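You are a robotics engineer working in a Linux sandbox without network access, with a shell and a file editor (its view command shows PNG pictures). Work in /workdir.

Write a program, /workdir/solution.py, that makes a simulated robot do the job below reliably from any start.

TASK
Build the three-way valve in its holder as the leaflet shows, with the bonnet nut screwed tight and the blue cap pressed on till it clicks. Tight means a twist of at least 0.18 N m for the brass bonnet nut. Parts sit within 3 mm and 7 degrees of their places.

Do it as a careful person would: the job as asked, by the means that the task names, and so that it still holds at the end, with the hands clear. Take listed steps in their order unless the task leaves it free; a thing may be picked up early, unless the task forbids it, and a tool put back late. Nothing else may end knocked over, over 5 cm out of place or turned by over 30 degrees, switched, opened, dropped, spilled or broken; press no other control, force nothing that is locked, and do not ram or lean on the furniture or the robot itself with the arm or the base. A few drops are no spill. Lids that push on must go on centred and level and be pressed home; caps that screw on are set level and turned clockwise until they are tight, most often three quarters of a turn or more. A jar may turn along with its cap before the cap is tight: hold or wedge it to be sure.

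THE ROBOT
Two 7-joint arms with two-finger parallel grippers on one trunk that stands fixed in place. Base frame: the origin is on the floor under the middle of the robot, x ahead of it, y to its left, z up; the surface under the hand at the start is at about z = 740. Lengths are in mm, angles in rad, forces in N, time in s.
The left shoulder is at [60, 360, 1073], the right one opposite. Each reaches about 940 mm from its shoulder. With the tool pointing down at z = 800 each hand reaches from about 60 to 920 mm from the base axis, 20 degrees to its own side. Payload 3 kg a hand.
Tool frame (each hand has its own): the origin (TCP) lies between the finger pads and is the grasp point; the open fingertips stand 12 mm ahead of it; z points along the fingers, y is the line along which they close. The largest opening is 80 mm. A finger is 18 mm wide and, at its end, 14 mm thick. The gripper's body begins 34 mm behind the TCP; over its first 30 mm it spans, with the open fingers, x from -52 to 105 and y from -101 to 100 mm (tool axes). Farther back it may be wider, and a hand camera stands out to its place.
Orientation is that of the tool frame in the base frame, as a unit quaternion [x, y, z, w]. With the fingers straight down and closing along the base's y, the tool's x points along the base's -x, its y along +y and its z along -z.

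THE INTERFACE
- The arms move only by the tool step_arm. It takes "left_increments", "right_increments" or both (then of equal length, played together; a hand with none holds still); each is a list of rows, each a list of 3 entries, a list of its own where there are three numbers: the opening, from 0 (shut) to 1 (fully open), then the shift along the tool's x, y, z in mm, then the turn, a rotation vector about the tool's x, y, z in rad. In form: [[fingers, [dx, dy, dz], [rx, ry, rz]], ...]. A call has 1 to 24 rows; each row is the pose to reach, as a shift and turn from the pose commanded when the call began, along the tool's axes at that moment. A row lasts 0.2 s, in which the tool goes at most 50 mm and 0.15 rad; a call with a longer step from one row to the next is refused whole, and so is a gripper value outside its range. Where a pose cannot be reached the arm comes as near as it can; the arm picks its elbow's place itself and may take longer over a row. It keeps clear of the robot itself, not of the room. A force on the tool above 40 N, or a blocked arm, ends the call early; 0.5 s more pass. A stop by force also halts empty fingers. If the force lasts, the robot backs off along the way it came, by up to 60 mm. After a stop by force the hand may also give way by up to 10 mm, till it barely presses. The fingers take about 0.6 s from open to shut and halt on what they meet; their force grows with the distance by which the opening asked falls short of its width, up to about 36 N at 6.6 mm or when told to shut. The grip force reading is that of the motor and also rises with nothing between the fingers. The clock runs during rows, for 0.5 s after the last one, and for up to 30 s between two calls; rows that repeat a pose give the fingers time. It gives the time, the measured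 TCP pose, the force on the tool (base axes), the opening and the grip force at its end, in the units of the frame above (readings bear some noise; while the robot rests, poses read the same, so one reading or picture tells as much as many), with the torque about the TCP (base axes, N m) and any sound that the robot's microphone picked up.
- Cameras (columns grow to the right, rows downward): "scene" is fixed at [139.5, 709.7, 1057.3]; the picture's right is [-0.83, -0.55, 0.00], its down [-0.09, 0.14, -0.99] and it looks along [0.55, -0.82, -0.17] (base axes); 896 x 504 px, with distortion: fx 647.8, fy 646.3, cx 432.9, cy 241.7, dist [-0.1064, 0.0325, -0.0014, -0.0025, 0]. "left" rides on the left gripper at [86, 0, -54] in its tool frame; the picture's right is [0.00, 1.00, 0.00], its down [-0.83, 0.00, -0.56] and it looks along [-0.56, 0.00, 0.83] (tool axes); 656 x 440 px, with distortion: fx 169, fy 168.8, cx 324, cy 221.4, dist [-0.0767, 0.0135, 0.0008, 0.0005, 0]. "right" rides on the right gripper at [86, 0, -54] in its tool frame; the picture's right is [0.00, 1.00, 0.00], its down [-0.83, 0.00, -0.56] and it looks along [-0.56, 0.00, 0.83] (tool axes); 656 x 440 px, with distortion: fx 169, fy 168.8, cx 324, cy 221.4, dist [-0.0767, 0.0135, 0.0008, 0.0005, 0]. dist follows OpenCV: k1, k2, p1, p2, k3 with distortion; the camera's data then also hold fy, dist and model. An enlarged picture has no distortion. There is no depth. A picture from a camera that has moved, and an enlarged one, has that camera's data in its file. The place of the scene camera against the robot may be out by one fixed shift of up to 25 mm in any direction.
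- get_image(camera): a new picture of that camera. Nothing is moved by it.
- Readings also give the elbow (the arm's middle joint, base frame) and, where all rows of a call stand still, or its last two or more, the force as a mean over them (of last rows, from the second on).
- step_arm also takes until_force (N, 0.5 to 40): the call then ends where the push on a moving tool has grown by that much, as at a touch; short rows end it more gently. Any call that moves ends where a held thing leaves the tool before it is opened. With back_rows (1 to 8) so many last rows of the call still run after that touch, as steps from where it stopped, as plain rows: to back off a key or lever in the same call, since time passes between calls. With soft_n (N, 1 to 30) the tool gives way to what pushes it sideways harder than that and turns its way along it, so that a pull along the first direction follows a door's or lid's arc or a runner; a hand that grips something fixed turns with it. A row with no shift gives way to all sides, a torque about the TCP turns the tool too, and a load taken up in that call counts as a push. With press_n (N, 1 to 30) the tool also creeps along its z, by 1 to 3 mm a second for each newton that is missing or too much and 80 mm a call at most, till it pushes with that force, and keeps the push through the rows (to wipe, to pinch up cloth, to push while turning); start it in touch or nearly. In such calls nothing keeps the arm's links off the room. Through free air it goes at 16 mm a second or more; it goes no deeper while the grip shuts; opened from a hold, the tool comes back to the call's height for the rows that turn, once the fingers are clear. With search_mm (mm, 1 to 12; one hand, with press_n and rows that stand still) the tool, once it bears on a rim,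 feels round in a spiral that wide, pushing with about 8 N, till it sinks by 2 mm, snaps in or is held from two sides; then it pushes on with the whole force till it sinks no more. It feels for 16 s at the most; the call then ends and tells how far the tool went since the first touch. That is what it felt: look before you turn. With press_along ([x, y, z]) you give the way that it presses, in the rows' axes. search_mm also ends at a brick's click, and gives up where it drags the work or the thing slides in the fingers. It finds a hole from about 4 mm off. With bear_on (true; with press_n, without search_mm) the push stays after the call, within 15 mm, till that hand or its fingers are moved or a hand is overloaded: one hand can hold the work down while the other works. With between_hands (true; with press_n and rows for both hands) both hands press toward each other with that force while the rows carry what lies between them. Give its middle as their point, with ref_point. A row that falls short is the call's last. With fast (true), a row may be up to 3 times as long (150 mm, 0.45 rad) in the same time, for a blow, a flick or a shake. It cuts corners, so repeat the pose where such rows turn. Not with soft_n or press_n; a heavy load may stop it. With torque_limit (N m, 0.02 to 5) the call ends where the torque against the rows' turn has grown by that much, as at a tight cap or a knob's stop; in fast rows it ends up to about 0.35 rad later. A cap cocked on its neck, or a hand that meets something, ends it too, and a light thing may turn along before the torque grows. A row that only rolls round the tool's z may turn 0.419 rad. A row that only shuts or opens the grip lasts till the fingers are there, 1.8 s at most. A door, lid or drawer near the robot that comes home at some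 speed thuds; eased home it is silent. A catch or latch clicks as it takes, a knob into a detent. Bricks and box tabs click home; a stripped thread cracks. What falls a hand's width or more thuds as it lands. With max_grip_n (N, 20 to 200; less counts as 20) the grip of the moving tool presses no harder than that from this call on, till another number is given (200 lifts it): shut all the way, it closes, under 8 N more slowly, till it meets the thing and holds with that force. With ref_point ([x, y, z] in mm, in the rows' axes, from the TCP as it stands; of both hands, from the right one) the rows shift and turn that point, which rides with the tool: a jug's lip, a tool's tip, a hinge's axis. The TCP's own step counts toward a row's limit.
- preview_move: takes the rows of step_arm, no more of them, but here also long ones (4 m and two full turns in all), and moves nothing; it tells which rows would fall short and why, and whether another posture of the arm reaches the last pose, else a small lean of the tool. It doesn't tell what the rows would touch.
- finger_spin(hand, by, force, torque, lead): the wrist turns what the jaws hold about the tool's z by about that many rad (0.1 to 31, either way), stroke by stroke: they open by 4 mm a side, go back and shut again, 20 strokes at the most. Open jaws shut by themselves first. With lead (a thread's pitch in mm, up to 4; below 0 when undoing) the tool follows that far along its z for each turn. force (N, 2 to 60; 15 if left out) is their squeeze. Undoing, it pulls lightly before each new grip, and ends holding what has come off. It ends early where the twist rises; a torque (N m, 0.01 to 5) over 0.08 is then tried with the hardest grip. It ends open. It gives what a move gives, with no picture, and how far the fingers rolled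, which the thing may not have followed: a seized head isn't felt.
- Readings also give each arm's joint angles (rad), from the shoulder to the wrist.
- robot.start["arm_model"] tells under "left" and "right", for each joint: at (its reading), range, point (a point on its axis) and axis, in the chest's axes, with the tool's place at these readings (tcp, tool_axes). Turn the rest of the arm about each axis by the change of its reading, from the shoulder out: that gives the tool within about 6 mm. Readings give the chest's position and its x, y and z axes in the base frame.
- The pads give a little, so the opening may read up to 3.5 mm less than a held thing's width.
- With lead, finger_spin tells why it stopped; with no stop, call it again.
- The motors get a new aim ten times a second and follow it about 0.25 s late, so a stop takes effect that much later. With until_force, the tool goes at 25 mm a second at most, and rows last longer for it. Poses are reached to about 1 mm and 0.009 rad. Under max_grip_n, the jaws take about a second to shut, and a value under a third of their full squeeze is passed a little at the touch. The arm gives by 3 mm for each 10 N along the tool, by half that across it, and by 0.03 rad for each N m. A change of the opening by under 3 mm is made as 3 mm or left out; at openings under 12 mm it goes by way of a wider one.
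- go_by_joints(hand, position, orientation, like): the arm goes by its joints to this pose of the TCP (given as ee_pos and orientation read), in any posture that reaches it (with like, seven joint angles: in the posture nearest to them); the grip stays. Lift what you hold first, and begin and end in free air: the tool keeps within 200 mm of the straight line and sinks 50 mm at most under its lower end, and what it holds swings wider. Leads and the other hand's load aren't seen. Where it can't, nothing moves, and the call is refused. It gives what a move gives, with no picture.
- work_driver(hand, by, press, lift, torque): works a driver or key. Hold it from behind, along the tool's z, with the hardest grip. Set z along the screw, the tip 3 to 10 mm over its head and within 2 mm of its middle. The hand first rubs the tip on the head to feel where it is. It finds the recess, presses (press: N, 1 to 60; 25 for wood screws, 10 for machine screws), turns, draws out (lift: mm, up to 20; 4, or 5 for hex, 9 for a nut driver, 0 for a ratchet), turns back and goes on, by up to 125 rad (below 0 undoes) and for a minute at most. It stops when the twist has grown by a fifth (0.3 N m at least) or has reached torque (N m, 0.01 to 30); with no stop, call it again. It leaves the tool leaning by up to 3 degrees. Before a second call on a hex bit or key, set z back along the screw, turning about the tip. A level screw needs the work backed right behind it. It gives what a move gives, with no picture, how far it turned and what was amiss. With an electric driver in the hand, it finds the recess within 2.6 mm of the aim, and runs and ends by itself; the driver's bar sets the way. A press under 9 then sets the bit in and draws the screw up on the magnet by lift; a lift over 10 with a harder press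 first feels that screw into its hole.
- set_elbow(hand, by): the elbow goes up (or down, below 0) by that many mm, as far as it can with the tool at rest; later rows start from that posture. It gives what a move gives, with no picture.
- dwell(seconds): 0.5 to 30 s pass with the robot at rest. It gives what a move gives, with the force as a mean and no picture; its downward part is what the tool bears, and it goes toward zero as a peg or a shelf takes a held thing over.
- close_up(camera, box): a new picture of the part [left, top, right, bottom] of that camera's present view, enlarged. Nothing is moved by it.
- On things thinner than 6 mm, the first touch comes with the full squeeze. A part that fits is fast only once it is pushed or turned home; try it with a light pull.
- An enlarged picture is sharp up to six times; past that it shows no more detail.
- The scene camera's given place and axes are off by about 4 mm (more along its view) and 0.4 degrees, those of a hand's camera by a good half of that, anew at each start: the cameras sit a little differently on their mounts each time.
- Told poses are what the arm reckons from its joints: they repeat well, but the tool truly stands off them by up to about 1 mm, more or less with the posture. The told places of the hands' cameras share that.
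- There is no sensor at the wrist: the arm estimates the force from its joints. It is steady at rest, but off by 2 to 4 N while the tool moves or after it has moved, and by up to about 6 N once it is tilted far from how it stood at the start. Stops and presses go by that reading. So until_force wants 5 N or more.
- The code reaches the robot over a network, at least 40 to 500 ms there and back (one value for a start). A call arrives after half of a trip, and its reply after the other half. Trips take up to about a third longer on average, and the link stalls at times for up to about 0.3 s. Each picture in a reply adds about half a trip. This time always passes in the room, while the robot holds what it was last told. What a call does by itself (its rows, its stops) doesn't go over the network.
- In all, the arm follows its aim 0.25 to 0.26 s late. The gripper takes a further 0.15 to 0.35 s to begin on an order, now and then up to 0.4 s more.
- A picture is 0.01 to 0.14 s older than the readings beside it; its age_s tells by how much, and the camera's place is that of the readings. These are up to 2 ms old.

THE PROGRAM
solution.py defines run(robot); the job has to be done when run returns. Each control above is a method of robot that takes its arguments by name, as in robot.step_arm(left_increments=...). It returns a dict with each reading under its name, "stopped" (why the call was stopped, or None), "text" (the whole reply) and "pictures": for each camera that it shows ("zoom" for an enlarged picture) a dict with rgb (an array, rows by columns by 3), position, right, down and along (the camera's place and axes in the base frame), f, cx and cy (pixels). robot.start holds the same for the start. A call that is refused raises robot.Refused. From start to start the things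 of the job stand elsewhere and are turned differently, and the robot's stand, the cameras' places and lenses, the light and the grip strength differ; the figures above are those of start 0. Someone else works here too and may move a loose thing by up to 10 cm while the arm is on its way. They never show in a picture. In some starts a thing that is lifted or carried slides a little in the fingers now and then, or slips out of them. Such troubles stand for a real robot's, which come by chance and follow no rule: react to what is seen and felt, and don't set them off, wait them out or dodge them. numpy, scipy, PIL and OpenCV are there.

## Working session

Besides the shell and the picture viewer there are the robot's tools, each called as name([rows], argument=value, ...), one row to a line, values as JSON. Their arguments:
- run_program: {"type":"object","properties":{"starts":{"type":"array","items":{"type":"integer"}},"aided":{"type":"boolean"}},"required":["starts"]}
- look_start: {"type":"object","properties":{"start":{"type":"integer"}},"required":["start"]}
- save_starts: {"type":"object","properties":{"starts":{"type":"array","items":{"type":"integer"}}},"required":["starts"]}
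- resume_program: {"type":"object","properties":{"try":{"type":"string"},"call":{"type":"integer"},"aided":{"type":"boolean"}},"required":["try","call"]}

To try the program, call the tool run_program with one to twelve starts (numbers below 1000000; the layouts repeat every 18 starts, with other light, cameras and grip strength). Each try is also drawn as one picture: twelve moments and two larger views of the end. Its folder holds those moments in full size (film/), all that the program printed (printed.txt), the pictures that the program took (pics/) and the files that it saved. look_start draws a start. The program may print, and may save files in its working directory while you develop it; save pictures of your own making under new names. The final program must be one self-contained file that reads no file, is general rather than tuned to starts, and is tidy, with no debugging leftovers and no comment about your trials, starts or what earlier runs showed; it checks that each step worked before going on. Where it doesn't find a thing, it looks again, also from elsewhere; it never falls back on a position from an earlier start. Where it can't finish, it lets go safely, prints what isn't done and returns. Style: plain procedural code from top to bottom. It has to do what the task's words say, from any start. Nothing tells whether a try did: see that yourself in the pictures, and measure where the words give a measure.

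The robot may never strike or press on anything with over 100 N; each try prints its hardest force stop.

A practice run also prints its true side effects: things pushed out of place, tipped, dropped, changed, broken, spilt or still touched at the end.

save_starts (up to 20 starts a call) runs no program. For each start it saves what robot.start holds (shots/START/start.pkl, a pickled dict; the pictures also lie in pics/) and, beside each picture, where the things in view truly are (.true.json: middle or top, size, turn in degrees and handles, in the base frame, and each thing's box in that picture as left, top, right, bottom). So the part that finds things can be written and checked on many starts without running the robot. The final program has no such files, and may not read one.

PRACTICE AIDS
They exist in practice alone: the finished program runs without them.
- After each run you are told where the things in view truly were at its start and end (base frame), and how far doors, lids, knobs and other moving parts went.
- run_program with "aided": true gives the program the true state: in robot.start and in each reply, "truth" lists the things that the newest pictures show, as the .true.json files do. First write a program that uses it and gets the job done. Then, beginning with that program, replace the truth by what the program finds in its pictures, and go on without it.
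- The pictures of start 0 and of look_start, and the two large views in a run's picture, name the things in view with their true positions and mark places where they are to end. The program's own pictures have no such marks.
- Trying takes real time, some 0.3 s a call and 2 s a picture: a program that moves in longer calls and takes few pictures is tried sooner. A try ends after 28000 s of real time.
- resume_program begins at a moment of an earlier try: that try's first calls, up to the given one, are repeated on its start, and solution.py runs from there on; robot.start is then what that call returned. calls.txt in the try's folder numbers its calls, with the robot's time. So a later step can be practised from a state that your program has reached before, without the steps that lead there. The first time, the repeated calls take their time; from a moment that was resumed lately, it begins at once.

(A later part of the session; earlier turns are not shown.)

run_program(starts=[118,119,120,121,122,123,124,125,126,127,128,129])

```text
start 118: the program ran to its end; ended at 598 s after 251 calls; force stops 0; side effects: none; picture: runs/042_start118/film.png
truly, at the start (base frame, mm): green-marked valve body middle [647.0, 150.0, 765.0], turned 138.0 degrees; steel valve stem middle [513.0, 141.0, 778.0], turned -40.0 degrees; white packing ring middle [523.0, -106.0, 744.0], turned 32.0 degrees; black steel gland middle [521.0, 244.0, 746.0], turned -53.0 degrees; yellow dust ring middle [651.0, -297.0, 744.0], turned 51.0 degrees; red wing handle middle [412.0, -161.0, 748.0], turned 93.0 degrees; brass bonnet nut middle [674.0, -135.0, 751.0], turned 1.0 degrees; blue stem cap middle [597.0, -328.0, 746.0], turned 63.0 degrees; plug stand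 middle [600.0, 300.0, 747.0], turned -90.0 degrees; leaflet middle [902.0, 60.0, 873.0], turned -100.0 degrees
truly, at the end (base frame, mm): green-marked valve body middle [538.0, 19.0, 795.0], turned -91.0 degrees; steel valve stem middle [550.0, 19.0, 824.0], turned -92.0 degrees; white packing ring middle [550.0, 18.0, 814.0], turned 20.0 degrees; black steel gland middle [550.0, 19.0, 824.0], turned -45.0 degrees; yellow dust ring middle [550.0, 18.0, 838.0], turned 41.0 degrees; red wing handle middle [550.0, 19.0, 850.0], turned 89.0 degrees; brass bonnet nut middle [550.0, 19.0, 823.0], turned -29.0 degrees; blue stem cap middle [550.0, 19.0, 861.0], turned 153.0 degrees; plug stand middle [600.0, 300.0, 747.0], turned -90.0 degrees
The valve is built.

start 119: the program ran to its end; ended at 830 s after 394 calls; force stops 0; side effects: none; picture: runs/042_start119/film.png
truly, at the start (base frame, mm): green-marked valve body middle [730.0, 168.0, 765.0], turned -22.0 degrees; steel valve stem middle [528.0, 138.0, 778.0], turned 20.0 degrees; white packing ring middle [424.0, 37.0, 744.0], turned 121.0 degrees; black steel gland middle [693.0, -35.0, 746.0], turned 146.0 degrees; yellow dust ring middle [744.0, 24.0, 744.0], turned 169.0 degrees; red wing handle middle [629.0, -183.0, 748.0], turned -64.0 degrees; brass bonnet nut middle [462.0, -313.0, 751.0], turned 124.0 degrees; blue stem cap middle [430.0, -93.0, 746.0], turned -163.0 degrees; plug stand middle [600.0, 250.0, 747.0], turned -90.0 degrees
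truly, at the end (base frame, mm): green-marked valve body middle [538.0, -31.0, 795.0], turned -91.0 degrees; steel valve stem middle [550.0, -31.0, 824.0], turned -91.0 degrees; white packing ring middle [550.0, -31.0, 814.0], turned 132.0 degrees; black steel gland middle [550.0, -31.0, 824.0], turned -169.0 degrees; yellow dust ring middle [550.0, -31.0, 838.0], turned 169.0 degrees; red wing handle middle [550.0, -31.0, 850.0], turned 89.0 degrees; brass bonnet nut middle [550.0, -31.0, 823.0], turned 96.0 degrees; blue stem cap middle [550.0, -31.0, 861.0], turned -113.0 degrees; plug stand middle [600.0, 250.0, 747.0], turned -90.0 degrees
Mishap: the stem has slipped out of the hand.
Mishap: the gland has slipped out of the hand.
Mishap: the gland can't be seen or got at where it was thought to be.
The valve is built.

start 120: the program ran to its end; ended at 869 s after 374 calls; force stops 0; side effects: none; picture: runs/042_start120/film.png
truly, at the start (base frame, mm): green-marked valve body middle [705.0, 232.0, 765.0], turned 136.0 degrees; steel valve stem middle [527.0, 188.0, 778.0], turned 166.0 degrees; white packing ring middle [642.0, -9.0, 744.0], turned -137.0 degrees; black steel gland middle [499.0, 119.0, 746.0], turned 139.0 degrees; yellow dust ring middle [606.0, -127.0, 744.0], turned -180.0 degrees; red wing handle middle [580.0, -223.0, 748.0], turned -68.0 degrees; brass bonnet nut middle [361.0, -98.0, 751.0], turned -177.0 degrees; blue stem cap middle [720.0, 103.0, 746.0], turned 96.0 degrees; plug stand middle [600.0, 300.0, 747.0], turned -90.0 degrees
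truly, at the end (base frame, mm): green-marked valve body middle [537.0, 20.0, 795.0], turned -91.0 degrees; steel valve stem middle [550.0, 20.0, 824.0], turned -91.0 degrees; white packing ring middle [549.0, 20.0, 814.0], turned -126.0 degrees; black steel gland middle [550.0, 20.0, 824.0], turned -40.0 degrees; yellow dust ring middle [550.0, 20.0, 838.0], turned -168.0 degrees; red wing handle middle [549.0, 20.0, 850.0], turned 91.0 degrees; brass bonnet nut middle [549.0, 19.0, 823.0], turned 152.0 degrees; blue stem cap middle [550.0, 20.0, 861.0], turned 23.0 degrees; plug stand middle [600.0, 300.0, 747.0], turned -90.0 degrees
Mishap: the packing can't be seen or got at where it was thought to be.
Mishap: the gland has slipped out of the hand.
Mishap: the gland can't be seen or got at where it was thought to be.
The valve is built.

start 121: the program ran to its end; ended at 613 s after 270 calls; force stops 0; side effects: none; picture: runs/042_start121/film.png
truly, at the start (base frame, mm): green-marked valve body middle [746.0, 132.0, 765.0], turned 37.0 degrees; steel valve stem middle [477.0, 121.0, 778.0], turned -48.0 degrees; white packing ring middle [444.0, -53.0, 744.0], turned -101.0 degrees; black steel gland middle [479.0, 326.0, 746.0], turned 116.0 degrees; yellow dust ring middle [625.0, -297.0, 744.0], turned 126.0 degrees; red wing handle middle [465.0, -150.0, 748.0], turned 166.0 degrees; brass bonnet nut middle [749.0, 19.0, 751.0], turned 7.0 degrees; blue stem cap middle [743.0, -61.0, 746.0], turned 126.0 degrees; plug stand middle [650.0, 250.0, 747.0], turned -90.0 degrees
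truly, at the end (base frame, mm): green-marked valve body middle [588.0, -30.0, 795.0], turned -91.0 degrees; steel valve stem middle [600.0, -30.0, 824.0], turned -92.0 degrees; white packing ring middle [600.0, -30.0, 814.0], turned -114.0 degrees; black steel gland middle [600.0, -30.0, 824.0], turned 113.0 degrees; yellow dust ring middle [600.0, -30.0, 838.0], turned 116.0 degrees; red wing handle middle [600.0, -31.0, 850.0], turned -90.0 degrees; brass bonnet nut middle [600.0, -31.0, 823.0], turned -29.0 degrees; blue stem cap middle [600.0, -30.0, 861.0], turned -165.0 degrees; plug stand middle [650.0, 250.0, 747.0], turned -90.0 degrees
The valve is built.

start 122: the program ran to its end; ended at 725 s after 290 calls; force stops 0; side effects: none; picture: runs/042_start122/film.png
truly, at the start (base frame, mm): green-marked valve body middle [512.0, -55.0, 765.0], turned -46.0 degrees; steel valve stem middle [518.0, 38.0, 778.0], turned 96.0 degrees; white packing ring middle [752.0, -39.0, 744.0], turned 36.0 degrees; black steel gland middle [596.0, 102.0, 746.0], turned -114.0 degrees; yellow dust ring middle [860.0, -35.0, 744.0], turned -99.0 degrees; red wing handle middle [681.0, -182.0, 748.0], turned 15.0 degrees; brass bonnet nut middle [741.0, -120.0, 751.0], turned 152.0 degrees; blue stem cap middle [855.0, -130.0, 746.0], turned -176.0 degrees; plug stand middle [700.0, 250.0, 747.0], turned -90.0 degrees
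truly, at the end (base frame, mm): green-marked valve body middle [638.0, -30.0, 795.0], turned -90.0 degrees; steel valve stem middle [650.0, -30.0, 824.0], turned -91.0 degrees; white packing ring middle [650.0, -30.0, 814.0], turned 34.0 degrees; black steel gland middle [650.0, -30.0, 824.0], turned -116.0 degrees; yellow dust ring middle [651.0, -30.0, 838.0], turned -138.0 degrees; red wing handle middle [651.0, -30.0, 850.0], turned 90.0 degrees; brass bonnet nut middle [650.0, -30.0, 823.0], turned 126.0 degrees; blue stem cap middle [650.0, -30.0, 861.0], turned -96.0 degrees; plug stand middle [700.0, 250.0, 747.0], turned -90.0 degrees
The valve is built.

start 123: the program ran to its end; ended at 627 s after 260 calls; force stops 0; side effects: none; picture: runs/042_start123/film.png
truly, at the start (base frame, mm): green-marked valve body middle [672.0, 211.0, 765.0], turned -36.0 degrees; steel valve stem middle [601.0, 31.0, 778.0], turned 128.0 degrees; white packing ring middle [516.0, 255.0, 744.0], turned 119.0 degrees; black steel gland middle [631.0, -117.0, 746.0], turned 112.0 degrees; yellow dust ring middle [678.0, -238.0, 744.0], turned -148.0 degrees; red wing handle middle [784.0, -109.0, 748.0], turned -176.0 degrees; brass bonnet nut middle [790.0, 95.0, 751.0], turned 163.0 degrees; blue stem cap middle [723.0, -279.0, 746.0], turned 170.0 degrees; plug stand middle [750.0, 300.0, 747.0], turned -90.0 degrees
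truly, at the end (base frame, mm): green-marked valve body middle [688.0, 19.0, 795.0], turned -91.0 degrees; steel valve stem middle [700.0, 19.0, 824.0], turned -90.0 degrees; white packing ring middle [700.0, 19.0, 814.0], turned 127.0 degrees; black steel gland middle [700.0, 19.0, 824.0], turned 120.0 degrees; yellow dust ring middle [700.0, 19.0, 838.0], turned 178.0 degrees; red wing handle middle [700.0, 19.0, 850.0], turned -90.0 degrees; brass bonnet nut middle [700.0, 19.0, 823.0], turned 127.0 degrees; blue stem cap middle [700.0, 19.0, 861.0], turned -109.0 degrees
The valve is built.

start 124: the program ran to its end; ended at 854 s after 380 calls; force stops 0; side effects: none; picture: runs/042_start124/film.png
truly, at the start (base frame, mm): green-marked valve body middle [751.0, -192.0, 765.0], turned 103.0 degrees; steel valve stem middle [634.0, 228.0, 778.0], turned 117.0 degrees; white packing ring middle [785.0, 49.0, 744.0], turned -151.0 degrees; black steel gland middle [553.0, -58.0, 746.0], turned -62.0 degrees; yellow dust ring middle [798.0, -385.0, 744.0], turned 18.0 degrees; red wing handle middle [872.0, -155.0, 748.0], turned 115.0 degrees; brass bonnet nut middle [630.0, -150.0, 751.0], turned 147.0 degrees; blue stem cap middle [743.0, 85.0, 746.0], turned 100.0 degrees; plug stand middle [750.0, 250.0, 747.0], turned -90.0 degrees
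truly, at the end (base frame, mm): green-marked valve body middle [688.0, -30.0, 795.0], turned -91.0 degrees; steel valve stem middle [700.0, -30.0, 824.0], turned -91.0 degrees; white packing ring middle [700.0, -30.0, 814.0], turned -152.0 degrees; black steel gland middle [700.0, -30.0, 824.0], turned -52.0 degrees; yellow dust ring middle [700.0, -30.0, 838.0], turned 18.0 degrees; red wing handle middle [700.0, -30.0, 850.0], turned -90.0 degrees; brass bonnet nut middle [700.0, -30.0, 823.0], turned 120.0 degrees; blue stem cap middle [700.0, -30.0, 861.0], turned 90.0 degrees
Mishap: the handle can't be seen or got at where it was thought to be.
Mishap: the handle has slipped out of the hand.
Mishap: the handle has slipped out of the hand.
The valve is built.

start 125: the program ran to its end; ended at 622 s after 268 calls; force stops 0; side effects: none; picture: runs/042_start125/film.png
truly, at the start (base frame, mm): green-marked valve body middle [736.0, -192.0, 765.0], turned 180.0 degrees; steel valve stem middle [750.0, -32.0, 778.0], turned 6.0 degrees; white packing ring middle [642.0, 165.0, 744.0], turned -142.0 degrees; black steel gland middle [633.0, 270.0, 746.0], turned 26.0 degrees; yellow dust ring middle [816.0, -137.0, 744.0], turned -37.0 degrees; red wing handle middle [837.0, -332.0, 748.0], turned 61.0 degrees; brass bonnet nut middle [697.0, 131.0, 751.0], turned 136.0 degrees; blue stem cap middle [696.0, -303.0, 746.0], turned -154.0 degrees; plug stand middle [700.0, 200.0, 747.0], turned -90.0 degrees
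truly, at the end (base frame, mm): green-marked valve body middle [637.0, -81.0, 795.0], turned -90.0 degrees; steel valve stem middle [649.0, -81.0, 824.0], turned -91.0 degrees; white packing ring middle [649.0, -81.0, 814.0], turned -144.0 degrees; black steel gland middle [649.0, -80.0, 824.0], turned 35.0 degrees; yellow dust ring middle [649.0, -80.0, 838.0], turned -45.0 degrees; red wing handle middle [650.0, -81.0, 850.0], turned 90.0 degrees; brass bonnet nut middle [649.0, -81.0, 823.0], turned 124.0 degrees; blue stem cap middle [649.0, -81.0, 861.0], turned -67.0 degrees
Mishap: the packing can't be seen or got at where it was thought to be.
The valve is built.

start 126: the program ran to its end; ended at 556 s after 260 calls; force stops 0; side effects: none; picture: runs/042_start126/film.png
truly, at the start (base frame, mm): green-marked valve body middle [534.0, 86.0, 765.0], turned 141.0 degrees; steel valve stem middle [804.0, 126.0, 778.0], turned -88.0 degrees; white packing ring middle [766.0, 170.0, 744.0], turned 7.0 degrees; black steel gland middle [775.0, -259.0, 746.0], turned -145.0 degrees; yellow dust ring middle [680.0, 48.0, 744.0], turned -59.0 degrees; red wing handle middle [896.0, -324.0, 748.0], turned 165.0 degrees; brass bonnet nut middle [778.0, -149.0, 751.0], turned 55.0 degrees; blue stem cap middle [641.0, -229.0, 746.0], turned 50.0 degrees; plug stand middle [700.0, 200.0, 747.0], turned -90.0 degrees
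truly, at the end (base frame, mm): green-marked valve body middle [637.0, -80.0, 795.0], turned -90.0 degrees; steel valve stem middle [649.0, -80.0, 824.0], turned -90.0 degrees; white packing ring middle [649.0, -80.0, 814.0], turned -3.0 degrees; black steel gland middle [649.0, -80.0, 824.0], turned -155.0 degrees; yellow dust ring middle [649.0, -80.0, 838.0], turned -72.0 degrees; red wing handle middle [649.0, -80.0, 850.0], turned -90.0 degrees; brass bonnet nut middle [649.0, -80.0, 823.0], turned 35.0 degrees; blue stem cap middle [649.0, -80.0, 861.0], turned 100.0 degrees
The valve is built.

start 127: the program ran to its end; ended at 675 s after 326 calls; force stops 1, the hardest at 40 N; side effects: none; picture: runs/042_start127/film.png
truly, at the start (base frame, mm): green-marked valve body middle [621.0, 152.0, 765.0], turned -5.0 degrees; steel valve stem middle [773.0, 116.0, 778.0], turned -98.0 degrees; white packing ring middle [519.0, 194.0, 744.0], turned -170.0 degrees; black steel gland middle [814.0, -18.0, 746.0], turned 107.0 degrees; yellow dust ring middle [630.0, -131.0, 744.0], turned -107.0 degrees; red wing handle middle [725.0, -264.0, 748.0], turned -78.0 degrees; brass bonnet nut middle [623.0, -57.0, 751.0], turned -157.0 degrees; blue stem cap middle [730.0, 143.0, 746.0], turned 143.0 degrees; plug stand middle [750.0, 300.0, 747.0], turned -90.0 degrees
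truly, at the end (base frame, mm): green-marked valve body middle [688.0, 19.0, 795.0], turned -91.0 degrees; steel valve stem middle [700.0, 19.0, 824.0], turned -91.0 degrees; white packing ring middle [701.0, 19.0, 814.0], turned 179.0 degrees; black steel gland middle [700.0, 19.0, 824.0], turned 75.0 degrees; yellow dust ring middle [700.0, 18.0, 838.0], turned -115.0 degrees; red wing handle middle [701.0, 19.0, 850.0], turned 90.0 degrees; brass bonnet nut middle [700.0, 19.0, 823.0], turned -175.0 degrees; blue stem cap middle [700.0, 19.0, 861.0], turned 54.0 degrees
Mishap: the dust ring can't be seen or got at where it was thought to be.
The valve is built.

start 128: the program ran to its end; ended at 858 s after 389 calls; force stops 0; side effects: none; picture: runs/042_start128/film.png
truly, at the start (base frame, mm): green-marked valve body middle [447.0, 78.0, 765.0], turned -9.0 degrees; steel valve stem middle [656.0, 248.0, 778.0], turned -96.0 degrees; white packing ring middle [713.0, 95.0, 744.0], turned 50.0 degrees; black steel gland middle [744.0, 238.0, 746.0], turned 11.0 degrees; yellow dust ring middle [642.0, -104.0, 744.0], turned -165.0 degrees; red wing handle middle [521.0, -218.0, 748.0], turned -68.0 degrees; brass bonnet nut middle [329.0, -198.0, 751.0], turned -16.0 degrees; blue stem cap middle [405.0, -384.0, 746.0], turned -117.0 degrees; plug stand middle [600.0, 200.0, 747.0], turned -90.0 degrees; leaflet middle [924.0, -56.0, 873.0], turned -96.0 degrees
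truly, at the end (base frame, mm): green-marked valve body middle [538.0, -81.0, 795.0], turned -91.0 degrees; steel valve stem middle [550.0, -81.0, 824.0], turned -92.0 degrees; white packing ring middle [550.0, -81.0, 814.0], turned 36.0 degrees; black steel gland middle [550.0, -81.0, 824.0], turned 77.0 degrees; yellow dust ring middle [550.0, -81.0, 838.0], turned -157.0 degrees; red wing handle middle [550.0, -81.0, 850.0], turned 89.0 degrees; brass bonnet nut middle [550.0, -81.0, 823.0], turned -56.0 degrees; blue stem cap middle [550.0, -81.0, 861.0], turned -27.0 degrees; plug stand middle [600.0, 200.0, 747.0], turned -90.0 degrees
Mishap: the gland has slipped out of the hand.
Mishap: the gland has slipped out of the hand.
Mishap: the gland can't be seen or got at where it was thought to be.
The valve is built.

start 129: the program ran to its end; ended at 630 s after 305 calls; force stops 0; side effects: none; picture: runs/042_start129/film.png
truly, at the start (base frame, mm): green-marked valve body middle [530.0, -2.0, 765.0], turned -105.0 degrees; steel valve stem middle [799.0, 53.0, 778.0], turned 4.0 degrees; white packing ring middle [774.0, -1.0, 744.0], turned 164.0 degrees; black steel gland middle [612.0, 2.0, 746.0], turned 172.0 degrees; yellow dust ring middle [597.0, -355.0, 744.0], turned -137.0 degrees; red wing handle middle [730.0, -62.0, 748.0], turned -16.0 degrees; brass bonnet nut middle [826.0, -74.0, 751.0], turned -110.0 degrees; blue stem cap middle [819.0, -226.0, 746.0], turned -53.0 degrees; plug stand middle [700.0, 150.0, 747.0], turned -90.0 degrees; leaflet middle [972.0, -218.0, 873.0], turned -91.0 degrees
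truly, at the end (base frame, mm): green-marked valve body middle [638.0, -131.0, 795.0], turned -90.0 degrees; steel valve stem middle [650.0, -130.0, 824.0], turned -91.0 degrees; white packing ring middle [650.0, -131.0, 814.0], turned -178.0 degrees; black steel gland middle [650.0, -130.0, 824.0], turned 171.0 degrees; yellow dust ring middle [650.0, -130.0, 838.0], turned -136.0 degrees; red wing handle middle [650.0, -131.0, 850.0], turned -90.0 degrees; brass bonnet nut middle [650.0, -131.0, 823.0], turned -175.0 degrees; blue stem cap middle [650.0, -130.0, 861.0], turned 28.0 degrees
The valve is built.
```

```bash
cd /workdir; grep -v -E "^[0-9]+ [0-9.]+ s [a-z_]+$" runs/042_start127/calls.txt | head; ls runs/042_start127/film; awk '{t=$2+0; if(t-p>7) print $0, "dt", t-p; p=t}' runs/042_start127/calls.txt | tr '\n' ';'
```

```text
00_0s.png
01_25s.png
02_77s.png
03_110s.png
04_139s.png
05_178s.png
06_211s.png
07_265s.png
08_328s.png
09_467s.png
10_552s.png
11_675s.png
39 76.8 s step_arm dt 35.5;56 110.4 s step_arm dt 8.8;196 401.9 s finger_spin dt 52.9;199 442.9 s finger_spin dt 39.1;202 458.6 s finger_spin dt 13.5;253 544.8 s step_arm dt 7.5;
```

View /workdir/runs/042_start127/film.png

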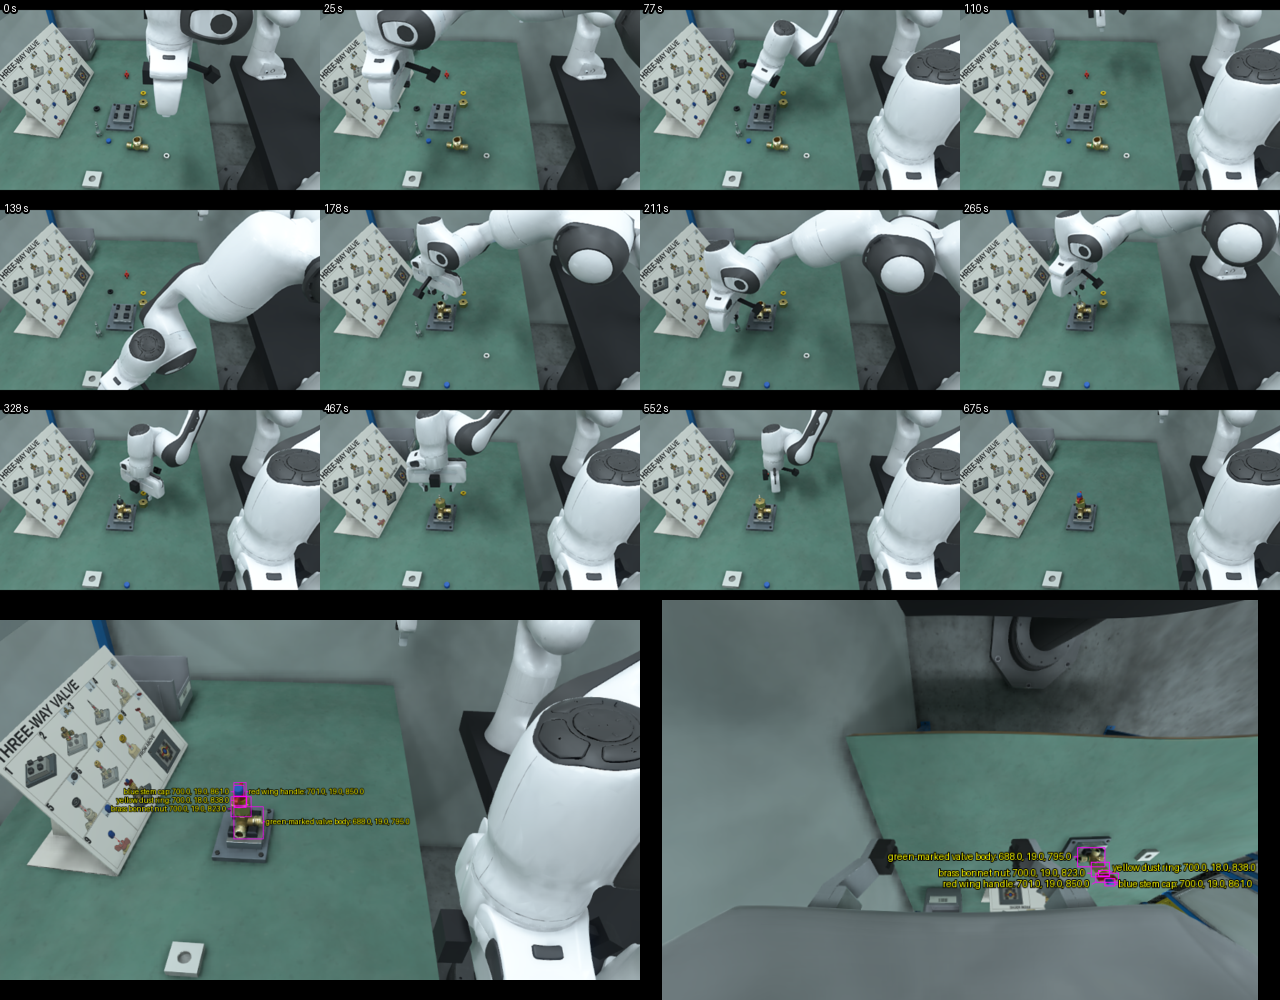

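```bash
cd /workdir; cp solution.py /tmp/final_042.py; sed -n '186,206p' runs/042_start127/calls.txt | tr '\n' ';'; cat > solution.py <<'E'
def run(robot):
    print([l[:230] for l in robot.start['text'].split('\n') if not l.startswith(('chest','left_j','right_j'))])
E
```

```text
186 333.4 s close_up;187 334.6 s step_arm;188 337.2 s step_arm;189 337.3 s close_up;190 339.1 s step_arm;191 339.2 s close_up;192 340.1 s close_up;193 341.6 s step_arm;194 347.0 s step_arm;195 349.0 s step_arm;196 401.9 s finger_spin;197 403.0 s step_arm;198 403.8 s step_arm;199 442.9 s finger_spin;200 444.1 s step_arm;201 445.1 s step_arm;202 458.6 s finger_spin;203 459.8 s step_arm;204 461.4 s step_arm;205 462.8 s step_arm;206 465.0 s step_arm;
```

resume_program(try="042_start127", call=195)

```text
start 127: the program ran to its end; ended at 349 s after 0 calls; force stops 1, the hardest at 40 N; side effects: pv bonnet is still touched; picture: runs/043_start127/film.png
truly, at the start (base frame, mm): green-marked valve body middle [621.0, 152.0, 765.0], turned -5.0 degrees; steel valve stem middle [773.0, 116.0, 778.0], turned -98.0 degrees; white packing ring middle [519.0, 194.0, 744.0], turned -170.0 degrees; black steel gland middle [814.0, -18.0, 746.0], turned 107.0 degrees; yellow dust ring middle [630.0, -131.0, 744.0], turned -107.0 degrees; red wing handle middle [725.0, -264.0, 748.0], turned -78.0 degrees; brass bonnet nut middle [623.0, -57.0, 751.0], turned -157.0 degrees; blue stem cap middle [730.0, 143.0, 746.0], turned 143.0 degrees; plug stand middle [750.0, 300.0, 747.0], turned -90.0 degrees
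truly, at the end (base frame, mm): green-marked valve body middle [689.0, 19.0, 795.0], turned -90.0 degrees; steel valve stem middle [701.0, 19.0, 825.0], turned -90.0 degrees; white packing ring middle [701.0, 19.0, 814.0], turned -180.0 degrees; black steel gland middle [701.0, 19.0, 824.0], turned 76.0 degrees; yellow dust ring middle [630.0, -131.0, 744.0], turned -107.0 degrees; red wing handle middle [725.0, -264.0, 748.0], turned -78.0 degrees; brass bonnet nut middle [701.0, 19.0, 828.0], turned -150.0 degrees; blue stem cap middle [639.0, 310.0, 746.0], turned 144.0 degrees; plug stand middle [750.0, 300.0, 747.0], turned -90.0 degrees; leaflet middle [1003.0, -75.0, 873.0], turned -94.0 degrees
['t: 349.0', 'left_ee_pos: [379.7, 430.4, 1000.5]', 'left_orientation: [-0.001, 1.0, -0.002, -0.001]', 'left_ft_force: [0.6, 2.5, -1.1]', 'left_moment: [-0.3, 0.1, -0.15]', 'left_width: 80.0', 'left_gripper_force: 0.1', 'left_elbow: [-48.0, 321.8, 1379.1]', 'right_ee_pos: [701.3, 19.4, 839.3]', 'right_orientation: [-0.498, 0.867, 0.001, -0.002]', 'right_ft_force: [-1.6, -0.7, 0.4]', 'right_moment: [0.37, -0.28, 0.2]', 'right_width: 33.5', 'right_gripper_force: 37.2', 'right_elbow: [333.0, -236.0, 1202.0]', "right joints allow a turn about the tool's z of: [2.793, -3.491]", 'stops so far: 1, the hardest at 40 N', "stopped in row 6 (right hand): the force on the tool changed by as much as was asked; the commanded pose now lies on the row's line, as far along as the tool got"]
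```

```bash
cd /workdir; awk '{t=$2+0; if($1>38 && $1<196) printf "%s:%s%.1f ", $1, ($4=="step_arm"?"":substr($4,1,2)), t-p; p=t}' runs/042_start127/calls.txt; cat > solution.py <<'E'
def run(robot):
    print([l[:230] for l in robot.start['text'].split('\n') if not l.startswith(('chest','left_j','right_j','left_el','right_el','left_m','right_m'))])
E
```

```text
39:35.5 40:2.0 41:cl0.1 42:2.0 43:cl0.1 44:2.8 45:se0.9 46:3.4 47:1.8 48:cl0.1 49:1.2 50:cl0.0 51:2.6 52:se0.9 53:3.9 54:1.6 55:1.4 56:8.8 57:1.4 58:3.6 59:go1.1 60:5.4 61:1.2 62:cl0.0 63:2.1 64:cl0.0 65:2.3 66:se0.9 67:3.1 68:1.6 69:cl0.1 70:1.0 71:cl0.0 72:3.3 73:se1.3 74:4.0 75:1.6 76:1.5 77:3.6 78:cl0.1 79:2.0 80:cl0.1 81:5.7 82:2.9 83:1.6 84:cl0.1 85:1.0 86:3.4 87:cl0.1 88:1.8 89:cl0.1 90:cl0.5 91:2.9 92:3.6 93:1.4 94:1.3 95:1.9 96:cl0.1 97:2.0 98:cl0.1 99:5.2 100:cl0.1 101:1.8 102:cl0.1 103:4.0 104:cl0.0 105:3.8 106:cl0.0 107:2.6 108:cl0.1 109:1.8 110:cl0.1 111:3.6 112:2.9 113:1.8 114:cl0.1 115:1.0 116:2.4 117:cl0.1 118:1.8 119:cl0.3 120:cl1.1 121:1.5 122:5.5 123:1.6 124:1.4 125:1.8 126:cl0.1 127:1.8 128:cl0.1 129:4.8 130:cl0.0 131:2.1 132:cl0.0 133:2.7 134:2.9 135:1.6 136:cl0.1 137:1.0 138:4.4 139:cl0.1 140:1.8 141:cl0.1 142:cl1.1 143:1.4 144:5.4 145:1.6 146:1.6 147:1.4 148:1.8 149:cl0.1 150:1.8 151:cl0.1 152:5.3 153:3.6 154:go1.4 155:5.5 156:1.2 157:cl0.1 158:1.9 159:cl0.1 160:2.9 161:3.0 162:1.6 163:cl0.1 164:1.0 165:2.8 166:cl0.1 167:1.8 168:cl0.1 169:cl1.2 170:1.5 171:5.4 172:1.8 173:1.4 174:1.4 175:1.8 176:cl0.1 177:1.8 178:cl0.1 179:4.1 180:cl0.0 181:1.9 182:cl0.0 183:4.5 184:3.0 185:2.3 186:cl0.0 187:1.2 188:2.6 189:cl0.1 190:1.8 191:cl0.1 192:cl0.9 193:1.5 194:5.4 195:2.0 
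```

resume_program(try="042_start127", call=122)

```text
start 127: the program ran to its end; ended at 224 s after 0 calls; force stops 1, the hardest at 40 N; side effects: pv plug is still touched; picture: runs/044_start127/film.png
truly, at the start (base frame, mm): green-marked valve body middle [621.0, 152.0, 765.0], turned -5.0 degrees; steel valve stem middle [773.0, 116.0, 778.0], turned -98.0 degrees; white packing ring middle [519.0, 194.0, 744.0], turned -170.0 degrees; black steel gland middle [814.0, -18.0, 746.0], turned 107.0 degrees; yellow dust ring middle [630.0, -131.0, 744.0], turned -107.0 degrees; red wing handle middle [725.0, -264.0, 748.0], turned -78.0 degrees; brass bonnet nut middle [623.0, -57.0, 751.0], turned -157.0 degrees; blue stem cap middle [730.0, 143.0, 746.0], turned 143.0 degrees; plug stand middle [750.0, 300.0, 747.0], turned -90.0 degrees
truly, at the end (base frame, mm): green-marked valve body middle [688.0, 19.0, 795.0], turned -90.0 degrees; steel valve stem middle [701.0, 19.0, 825.0], turned -89.0 degrees; white packing ring middle [519.0, 194.0, 744.0], turned -170.0 degrees; black steel gland middle [779.0, -130.0, 746.0], turned 77.0 degrees; yellow dust ring middle [630.0, -131.0, 744.0], turned -107.0 degrees; red wing handle middle [725.0, -264.0, 748.0], turned -78.0 degrees; brass bonnet nut middle [623.0, -57.0, 751.0], turned -157.0 degrees; blue stem cap middle [639.0, 310.0, 746.0], turned 144.0 degrees; plug stand middle [750.0, 300.0, 747.0], turned -90.0 degrees; leaflet middle [1003.0, -75.0, 873.0], turned -94.0 degrees
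['t: 223.9', 'left_ee_pos: [701.9, 18.4, 855.4]', 'left_orientation: [0.001, 1.0, 0.003, 0.002]', 'left_ft_force: [4.2, 1.6, -0.1]', 'left_width: 6.2', 'left_gripper_force: 37.3', 'right_ee_pos: [380.3, -410.0, 1000.1]', 'right_orientation: [-0.001, 1.0, 0.001, -0.002]', 'right_ft_force: [-1.5, -0.1, 0.2]', 'right_width: 36.3', 'right_gripper_force: 0.0', "left joints allow a turn about the tool's z of: [4.538, -1.92]", 'stops so far: 1, the hardest at 40 N', "stopped in row 24 (left hand): the force on the tool changed by as much as was asked; the commanded pose now lies on the row's line, as far along as the tool got"]
```

resume_program(try="042_start127", call=92)

```text
start 127: the program ran to its end; ended at 175 s after 0 calls; force stops 1, the hardest at 40 N; side effects: pv body is still touched; picture: runs/045_start127/film.png
truly, at the start (base frame, mm): green-marked valve body middle [621.0, 152.0, 765.0], turned -5.0 degrees; steel valve stem middle [773.0, 116.0, 778.0], turned -98.0 degrees; white packing ring middle [519.0, 194.0, 744.0], turned -170.0 degrees; black steel gland middle [814.0, -18.0, 746.0], turned 107.0 degrees; yellow dust ring middle [630.0, -131.0, 744.0], turned -107.0 degrees; red wing handle middle [725.0, -264.0, 748.0], turned -78.0 degrees; brass bonnet nut middle [623.0, -57.0, 751.0], turned -157.0 degrees; blue stem cap middle [730.0, 143.0, 746.0], turned 143.0 degrees; plug stand middle [750.0, 300.0, 747.0], turned -90.0 degrees
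truly, at the end (base frame, mm): green-marked valve body middle [688.0, 19.0, 796.0], turned -90.0 degrees; steel valve stem middle [773.0, 116.0, 778.0], turned -98.0 degrees; white packing ring middle [519.0, 194.0, 744.0], turned -170.0 degrees; black steel gland middle [779.0, -130.0, 746.0], turned 77.0 degrees; yellow dust ring middle [630.0, -131.0, 744.0], turned -107.0 degrees; red wing handle middle [725.0, -264.0, 748.0], turned -78.0 degrees; brass bonnet nut middle [623.0, -57.0, 751.0], turned -157.0 degrees; blue stem cap middle [639.0, 310.0, 746.0], turned 144.0 degrees; plug stand middle [750.0, 300.0, 747.0], turned -90.0 degrees; leaflet middle [1003.0, -75.0, 873.0], turned -94.0 degrees
['t: 175.4', 'left_ee_pos: [700.2, 18.8, 813.7]', 'left_orientation: [0.865, 0.502, 0.0, -0.002]', 'left_ft_force: [2.2, 2.7, -2.4]', 'left_width: 27.9', 'left_gripper_force: 37.3', 'right_ee_pos: [380.2, -410.0, 1000.1]', 'right_orientation: [-0.001, 1.0, 0.001, -0.002]', 'right_ft_force: [-1.4, -1.3, 0.5]', 'right_width: 36.3', 'right_gripper_force: 0.0', "left joints allow a turn about the tool's z of: [2.443, -4.014]", 'stops so far: 1, the hardest at 40 N', "stopped in row 14 (left hand): the force on the tool changed by as much as was asked; the commanded pose now lies on the row's line, as far along as the tool got"]
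```

resume_program(try="042_start127", call=121)

```text
start 127: the program ran to its end; ended at 218 s after 0 calls; force stops 0; side effects: pv plug is still touched; picture: runs/046_start127/film.png
truly, at the start (base frame, mm): green-marked valve body middle [621.0, 152.0, 765.0], turned -5.0 degrees; steel valve stem middle [773.0, 116.0, 778.0], turned -98.0 degrees; white packing ring middle [519.0, 194.0, 744.0], turned -170.0 degrees; black steel gland middle [814.0, -18.0, 746.0], turned 107.0 degrees; yellow dust ring middle [630.0, -131.0, 744.0], turned -107.0 degrees; red wing handle middle [725.0, -264.0, 748.0], turned -78.0 degrees; brass bonnet nut middle [623.0, -57.0, 751.0], turned -157.0 degrees; blue stem cap middle [730.0, 143.0, 746.0], turned 143.0 degrees; plug stand middle [750.0, 300.0, 747.0], turned -90.0 degrees
truly, at the end (base frame, mm): green-marked valve body middle [688.0, 19.0, 795.0], turned -90.0 degrees; steel valve stem middle [700.0, 18.0, 866.0], turned -89.0 degrees; white packing ring middle [519.0, 194.0, 744.0], turned -170.0 degrees; black steel gland middle [779.0, -130.0, 746.0], turned 77.0 degrees; yellow dust ring middle [630.0, -131.0, 744.0], turned -107.0 degrees; red wing handle middle [725.0, -264.0, 748.0], turned -78.0 degrees; brass bonnet nut middle [623.0, -57.0, 751.0], turned -157.0 degrees; blue stem cap middle [639.0, 310.0, 746.0], turned 144.0 degrees; leaflet middle [1003.0, -75.0, 873.0], turned -94.0 degrees; plug stand middle [750.0, 300.0, 747.0], turned -90.0 degrees
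['t: 218.4', 'left_ee_pos: [701.3, 18.0, 896.9]', 'left_orientation: [0.002, 1.0, 0.003, 0.003]', 'left_ft_force: [2.5, 0.6, -2.2]', 'left_width: 6.2', 'left_gripper_force: 37.3', 'right_ee_pos: [380.3, -410.0, 1000.1]', 'right_orientation: [-0.001, 1.0, 0.001, -0.002]', 'right_ft_force: [-1.3, -0.2, 0.1]', 'right_width: 36.3', 'right_gripper_force: 0.0', "left joints allow a turn about the tool's z of: [4.538, -1.92]", 'stops so far: 1, the hardest at 40 N']
```

```bash
cd /workdir; cat > solution.py <<'E'
def run(robot):
    print([l[:200] for l in robot.start['text'].split('\n') if l.startswith(('t:','stop','left_ee','right_ee','left_ft','right_ft')) or ':' not in l])
E
```

```text
(no output)
```

resume_program(try="042_start127", call=74)

```text
start 127: the program ran to its end; ended at 143 s after 0 calls; force stops 1, the hardest at 40 N; side effects: pv cap is still touched; picture: runs/047_start127/film.png
truly, at the start (base frame, mm): green-marked valve body middle [621.0, 152.0, 765.0], turned -5.0 degrees; steel valve stem middle [773.0, 116.0, 778.0], turned -98.0 degrees; white packing ring middle [519.0, 194.0, 744.0], turned -170.0 degrees; black steel gland middle [814.0, -18.0, 746.0], turned 107.0 degrees; yellow dust ring middle [630.0, -131.0, 744.0], turned -107.0 degrees; red wing handle middle [725.0, -264.0, 748.0], turned -78.0 degrees; brass bonnet nut middle [623.0, -57.0, 751.0], turned -157.0 degrees; blue stem cap middle [730.0, 143.0, 746.0], turned 143.0 degrees; plug stand middle [750.0, 300.0, 747.0], turned -90.0 degrees
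truly, at the end (base frame, mm): green-marked valve body middle [621.0, 152.0, 765.0], turned -5.0 degrees; steel valve stem middle [773.0, 116.0, 778.0], turned -98.0 degrees; white packing ring middle [519.0, 194.0, 744.0], turned -170.0 degrees; black steel gland middle [779.0, -130.0, 746.0], turned 77.0 degrees; yellow dust ring middle [630.0, -131.0, 744.0], turned -107.0 degrees; red wing handle middle [725.0, -264.0, 748.0], turned -78.0 degrees; brass bonnet nut middle [623.0, -57.0, 751.0], turned -157.0 degrees; blue stem cap middle [639.0, 310.0, 746.0], turned 144.0 degrees; plug stand middle [750.0, 300.0, 747.0], turned -90.0 degrees
['t: 142.8', 'left_ee_pos: [636.9, 311.5, 755.3]', 'left_ft_force: [2.6, -0.1, 1.4]', 'right_ee_pos: [380.2, -410.0, 1000.1]', 'right_ft_force: [-0.6, -0.6, 0.5]', 'stops so far: 1, the hardest at 40 N', "stopped in row 17 (left hand): the force on the tool changed by as much as was asked; the commanded pose now lies on the row's line, as far along as the tool got"]
```

resume_program(try="042_start127", call=53)

```text
start 127: the program ran to its end; ended at 99 s after 0 calls; force stops 1, the hardest at 40 N; side effects: pv gland is still touched; picture: runs/048_start127/film.png
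truly, at the start (base frame, mm): green-marked valve body middle [621.0, 152.0, 765.0], turned -5.0 degrees; steel valve stem middle [773.0, 116.0, 778.0], turned -98.0 degrees; white packing ring middle [519.0, 194.0, 744.0], turned -170.0 degrees; black steel gland middle [814.0, -18.0, 746.0], turned 107.0 degrees; yellow dust ring middle [630.0, -131.0, 744.0], turned -107.0 degrees; red wing handle middle [725.0, -264.0, 748.0], turned -78.0 degrees; brass bonnet nut middle [623.0, -57.0, 751.0], turned -157.0 degrees; blue stem cap middle [730.0, 143.0, 746.0], turned 143.0 degrees; plug stand middle [750.0, 300.0, 747.0], turned -90.0 degrees
truly, at the end (base frame, mm): green-marked valve body middle [621.0, 152.0, 765.0], turned -5.0 degrees; steel valve stem middle [773.0, 116.0, 778.0], turned -98.0 degrees; white packing ring middle [519.0, 194.0, 744.0], turned -170.0 degrees; black steel gland middle [779.0, -130.0, 746.0], turned 77.0 degrees; yellow dust ring middle [630.0, -131.0, 744.0], turned -107.0 degrees; red wing handle middle [725.0, -264.0, 748.0], turned -78.0 degrees; brass bonnet nut middle [623.0, -57.0, 751.0], turned -157.0 degrees; blue stem cap middle [730.0, 143.0, 746.0], turned 143.0 degrees; leaflet middle [1003.0, -75.0, 873.0], turned -94.0 degrees; plug stand middle [750.0, 300.0, 747.0], turned -90.0 degrees; parts bin middle [1060.0, -460.0, 802.0], turned -90.0 degrees
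['t: 98.6', 'left_ee_pos: [379.9, 429.6, 1000.8]', 'left_ft_force: [0.9, 1.6, -0.8]', 'right_ee_pos: [775.0, -128.3, 755.3]', 'right_ft_force: [0.5, 0.2, 0.8]', 'stops so far: 1, the hardest at 40 N', "stopped in row 17 (right hand): the force on the tool changed by as much as was asked; the commanded pose now lies on the row's line, as far along as the tool got"]
```

resume_program(try="042_start127", call=68)

```text
start 127: the program ran to its end; ended at 133 s after 0 calls; force stops 0; side effects: pv cap is still touched; picture: runs/049_start127/film.png
truly, at the start (base frame, mm): green-marked valve body middle [621.0, 152.0, 765.0], turned -5.0 degrees; steel valve stem middle [773.0, 116.0, 778.0], turned -98.0 degrees; white packing ring middle [519.0, 194.0, 744.0], turned -170.0 degrees; black steel gland middle [814.0, -18.0, 746.0], turned 107.0 degrees; yellow dust ring middle [630.0, -131.0, 744.0], turned -107.0 degrees; red wing handle middle [725.0, -264.0, 748.0], turned -78.0 degrees; brass bonnet nut middle [623.0, -57.0, 751.0], turned -157.0 degrees; blue stem cap middle [730.0, 143.0, 746.0], turned 143.0 degrees; plug stand middle [750.0, 300.0, 747.0], turned -90.0 degrees
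truly, at the end (base frame, mm): green-marked valve body middle [621.0, 152.0, 765.0], turned -5.0 degrees; steel valve stem middle [773.0, 116.0, 778.0], turned -98.0 degrees; white packing ring middle [519.0, 194.0, 744.0], turned -170.0 degrees; black steel gland middle [779.0, -130.0, 746.0], turned 77.0 degrees; yellow dust ring middle [630.0, -131.0, 744.0], turned -107.0 degrees; red wing handle middle [725.0, -264.0, 748.0], turned -78.0 degrees; brass bonnet nut middle [623.0, -57.0, 751.0], turned -157.0 degrees; blue stem cap middle [730.0, 143.0, 746.0], turned 144.0 degrees; plug stand middle [750.0, 300.0, 747.0], turned -90.0 degrees; leaflet middle [1003.0, -75.0, 873.0], turned -94.0 degrees
['t: 133.1', 'left_ee_pos: [728.2, 144.3, 755.6]', 'left_ft_force: [2.1, 0.4, -0.9]', 'right_ee_pos: [380.0, -410.2, 1000.1]', 'right_ft_force: [-0.8, -0.4, -0.5]', 'stops so far: 1, the hardest at 40 N']
```

resume_program(try="042_start127", call=46)

```text
start 127: the program ran to its end; ended at 88 s after 0 calls; force stops 1, the hardest at 40 N; side effects: none; picture: runs/050_start127/film.png
truly, at the start (base frame, mm): green-marked valve body middle [621.0, 152.0, 765.0], turned -5.0 degrees; steel valve stem middle [773.0, 116.0, 778.0], turned -98.0 degrees; white packing ring middle [519.0, 194.0, 744.0], turned -170.0 degrees; black steel gland middle [814.0, -18.0, 746.0], turned 107.0 degrees; yellow dust ring middle [630.0, -131.0, 744.0], turned -107.0 degrees; red wing handle middle [725.0, -264.0, 748.0], turned -78.0 degrees; brass bonnet nut middle [623.0, -57.0, 751.0], turned -157.0 degrees; blue stem cap middle [730.0, 143.0, 746.0], turned 143.0 degrees; plug stand middle [750.0, 300.0, 747.0], turned -90.0 degrees
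truly, at the end (base frame, mm): green-marked valve body middle [621.0, 152.0, 765.0], turned -5.0 degrees; steel valve stem middle [773.0, 116.0, 778.0], turned -98.0 degrees; white packing ring middle [519.0, 194.0, 744.0], turned -170.0 degrees; black steel gland middle [814.0, -18.0, 746.0], turned 107.0 degrees; yellow dust ring middle [630.0, -131.0, 744.0], turned -107.0 degrees; red wing handle middle [725.0, -264.0, 748.0], turned -78.0 degrees; brass bonnet nut middle [623.0, -57.0, 751.0], turned -157.0 degrees; blue stem cap middle [730.0, 143.0, 746.0], turned 143.0 degrees; leaflet middle [1003.0, -75.0, 873.0], turned -94.0 degrees; plug stand middle [750.0, 300.0, 747.0], turned -90.0 degrees
['t: 88.1', 'left_ee_pos: [379.9, 429.6, 1000.8]', 'left_ft_force: [1.5, 2.0, -0.8]', 'right_ee_pos: [809.7, -18.9, 755.5]', 'right_ft_force: [0.2, -0.3, 0.5]', 'stops so far: 1, the hardest at 40 N', 'stopped in row 13 (right hand): the force on the tool passed its limit at 40 N (the readings are from after the stop); the commanded pose is now the measured one']
```

resume_program(try="042_start127", call=47)

```text
start 127: the program ran to its end; ended at 90 s after 0 calls; force stops 1, the hardest at 40 N; side effects: pv gland is still touched; picture: runs/051_start127/film.png
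truly, at the start (base frame, mm): green-marked valve body middle [621.0, 152.0, 765.0], turned -5.0 degrees; steel valve stem middle [773.0, 116.0, 778.0], turned -98.0 degrees; white packing ring middle [519.0, 194.0, 744.0], turned -170.0 degrees; black steel gland middle [814.0, -18.0, 746.0], turned 107.0 degrees; yellow dust ring middle [630.0, -131.0, 744.0], turned -107.0 degrees; red wing handle middle [725.0, -264.0, 748.0], turned -78.0 degrees; brass bonnet nut middle [623.0, -57.0, 751.0], turned -157.0 degrees; blue stem cap middle [730.0, 143.0, 746.0], turned 143.0 degrees; plug stand middle [750.0, 300.0, 747.0], turned -90.0 degrees
truly, at the end (base frame, mm): green-marked valve body middle [621.0, 152.0, 765.0], turned -5.0 degrees; steel valve stem middle [773.0, 116.0, 778.0], turned -98.0 degrees; white packing ring middle [519.0, 194.0, 744.0], turned -170.0 degrees; black steel gland middle [814.0, -19.0, 746.0], turned 107.0 degrees; yellow dust ring middle [630.0, -131.0, 744.0], turned -107.0 degrees; red wing handle middle [725.0, -264.0, 748.0], turned -78.0 degrees; brass bonnet nut middle [623.0, -57.0, 751.0], turned -157.0 degrees; blue stem cap middle [730.0, 143.0, 746.0], turned 143.0 degrees; leaflet middle [1003.0, -75.0, 873.0], turned -94.0 degrees; plug stand middle [750.0, 300.0, 747.0], turned -90.0 degrees
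['t: 89.9', 'left_ee_pos: [379.9, 429.6, 1000.8]', 'left_ft_force: [1.5, 2.0, -0.9]', 'right_ee_pos: [809.7, -18.7, 755.2]', 'right_ft_force: [0.0, -0.1, 0.5]', 'stops so far: 1, the hardest at 40 N']
```

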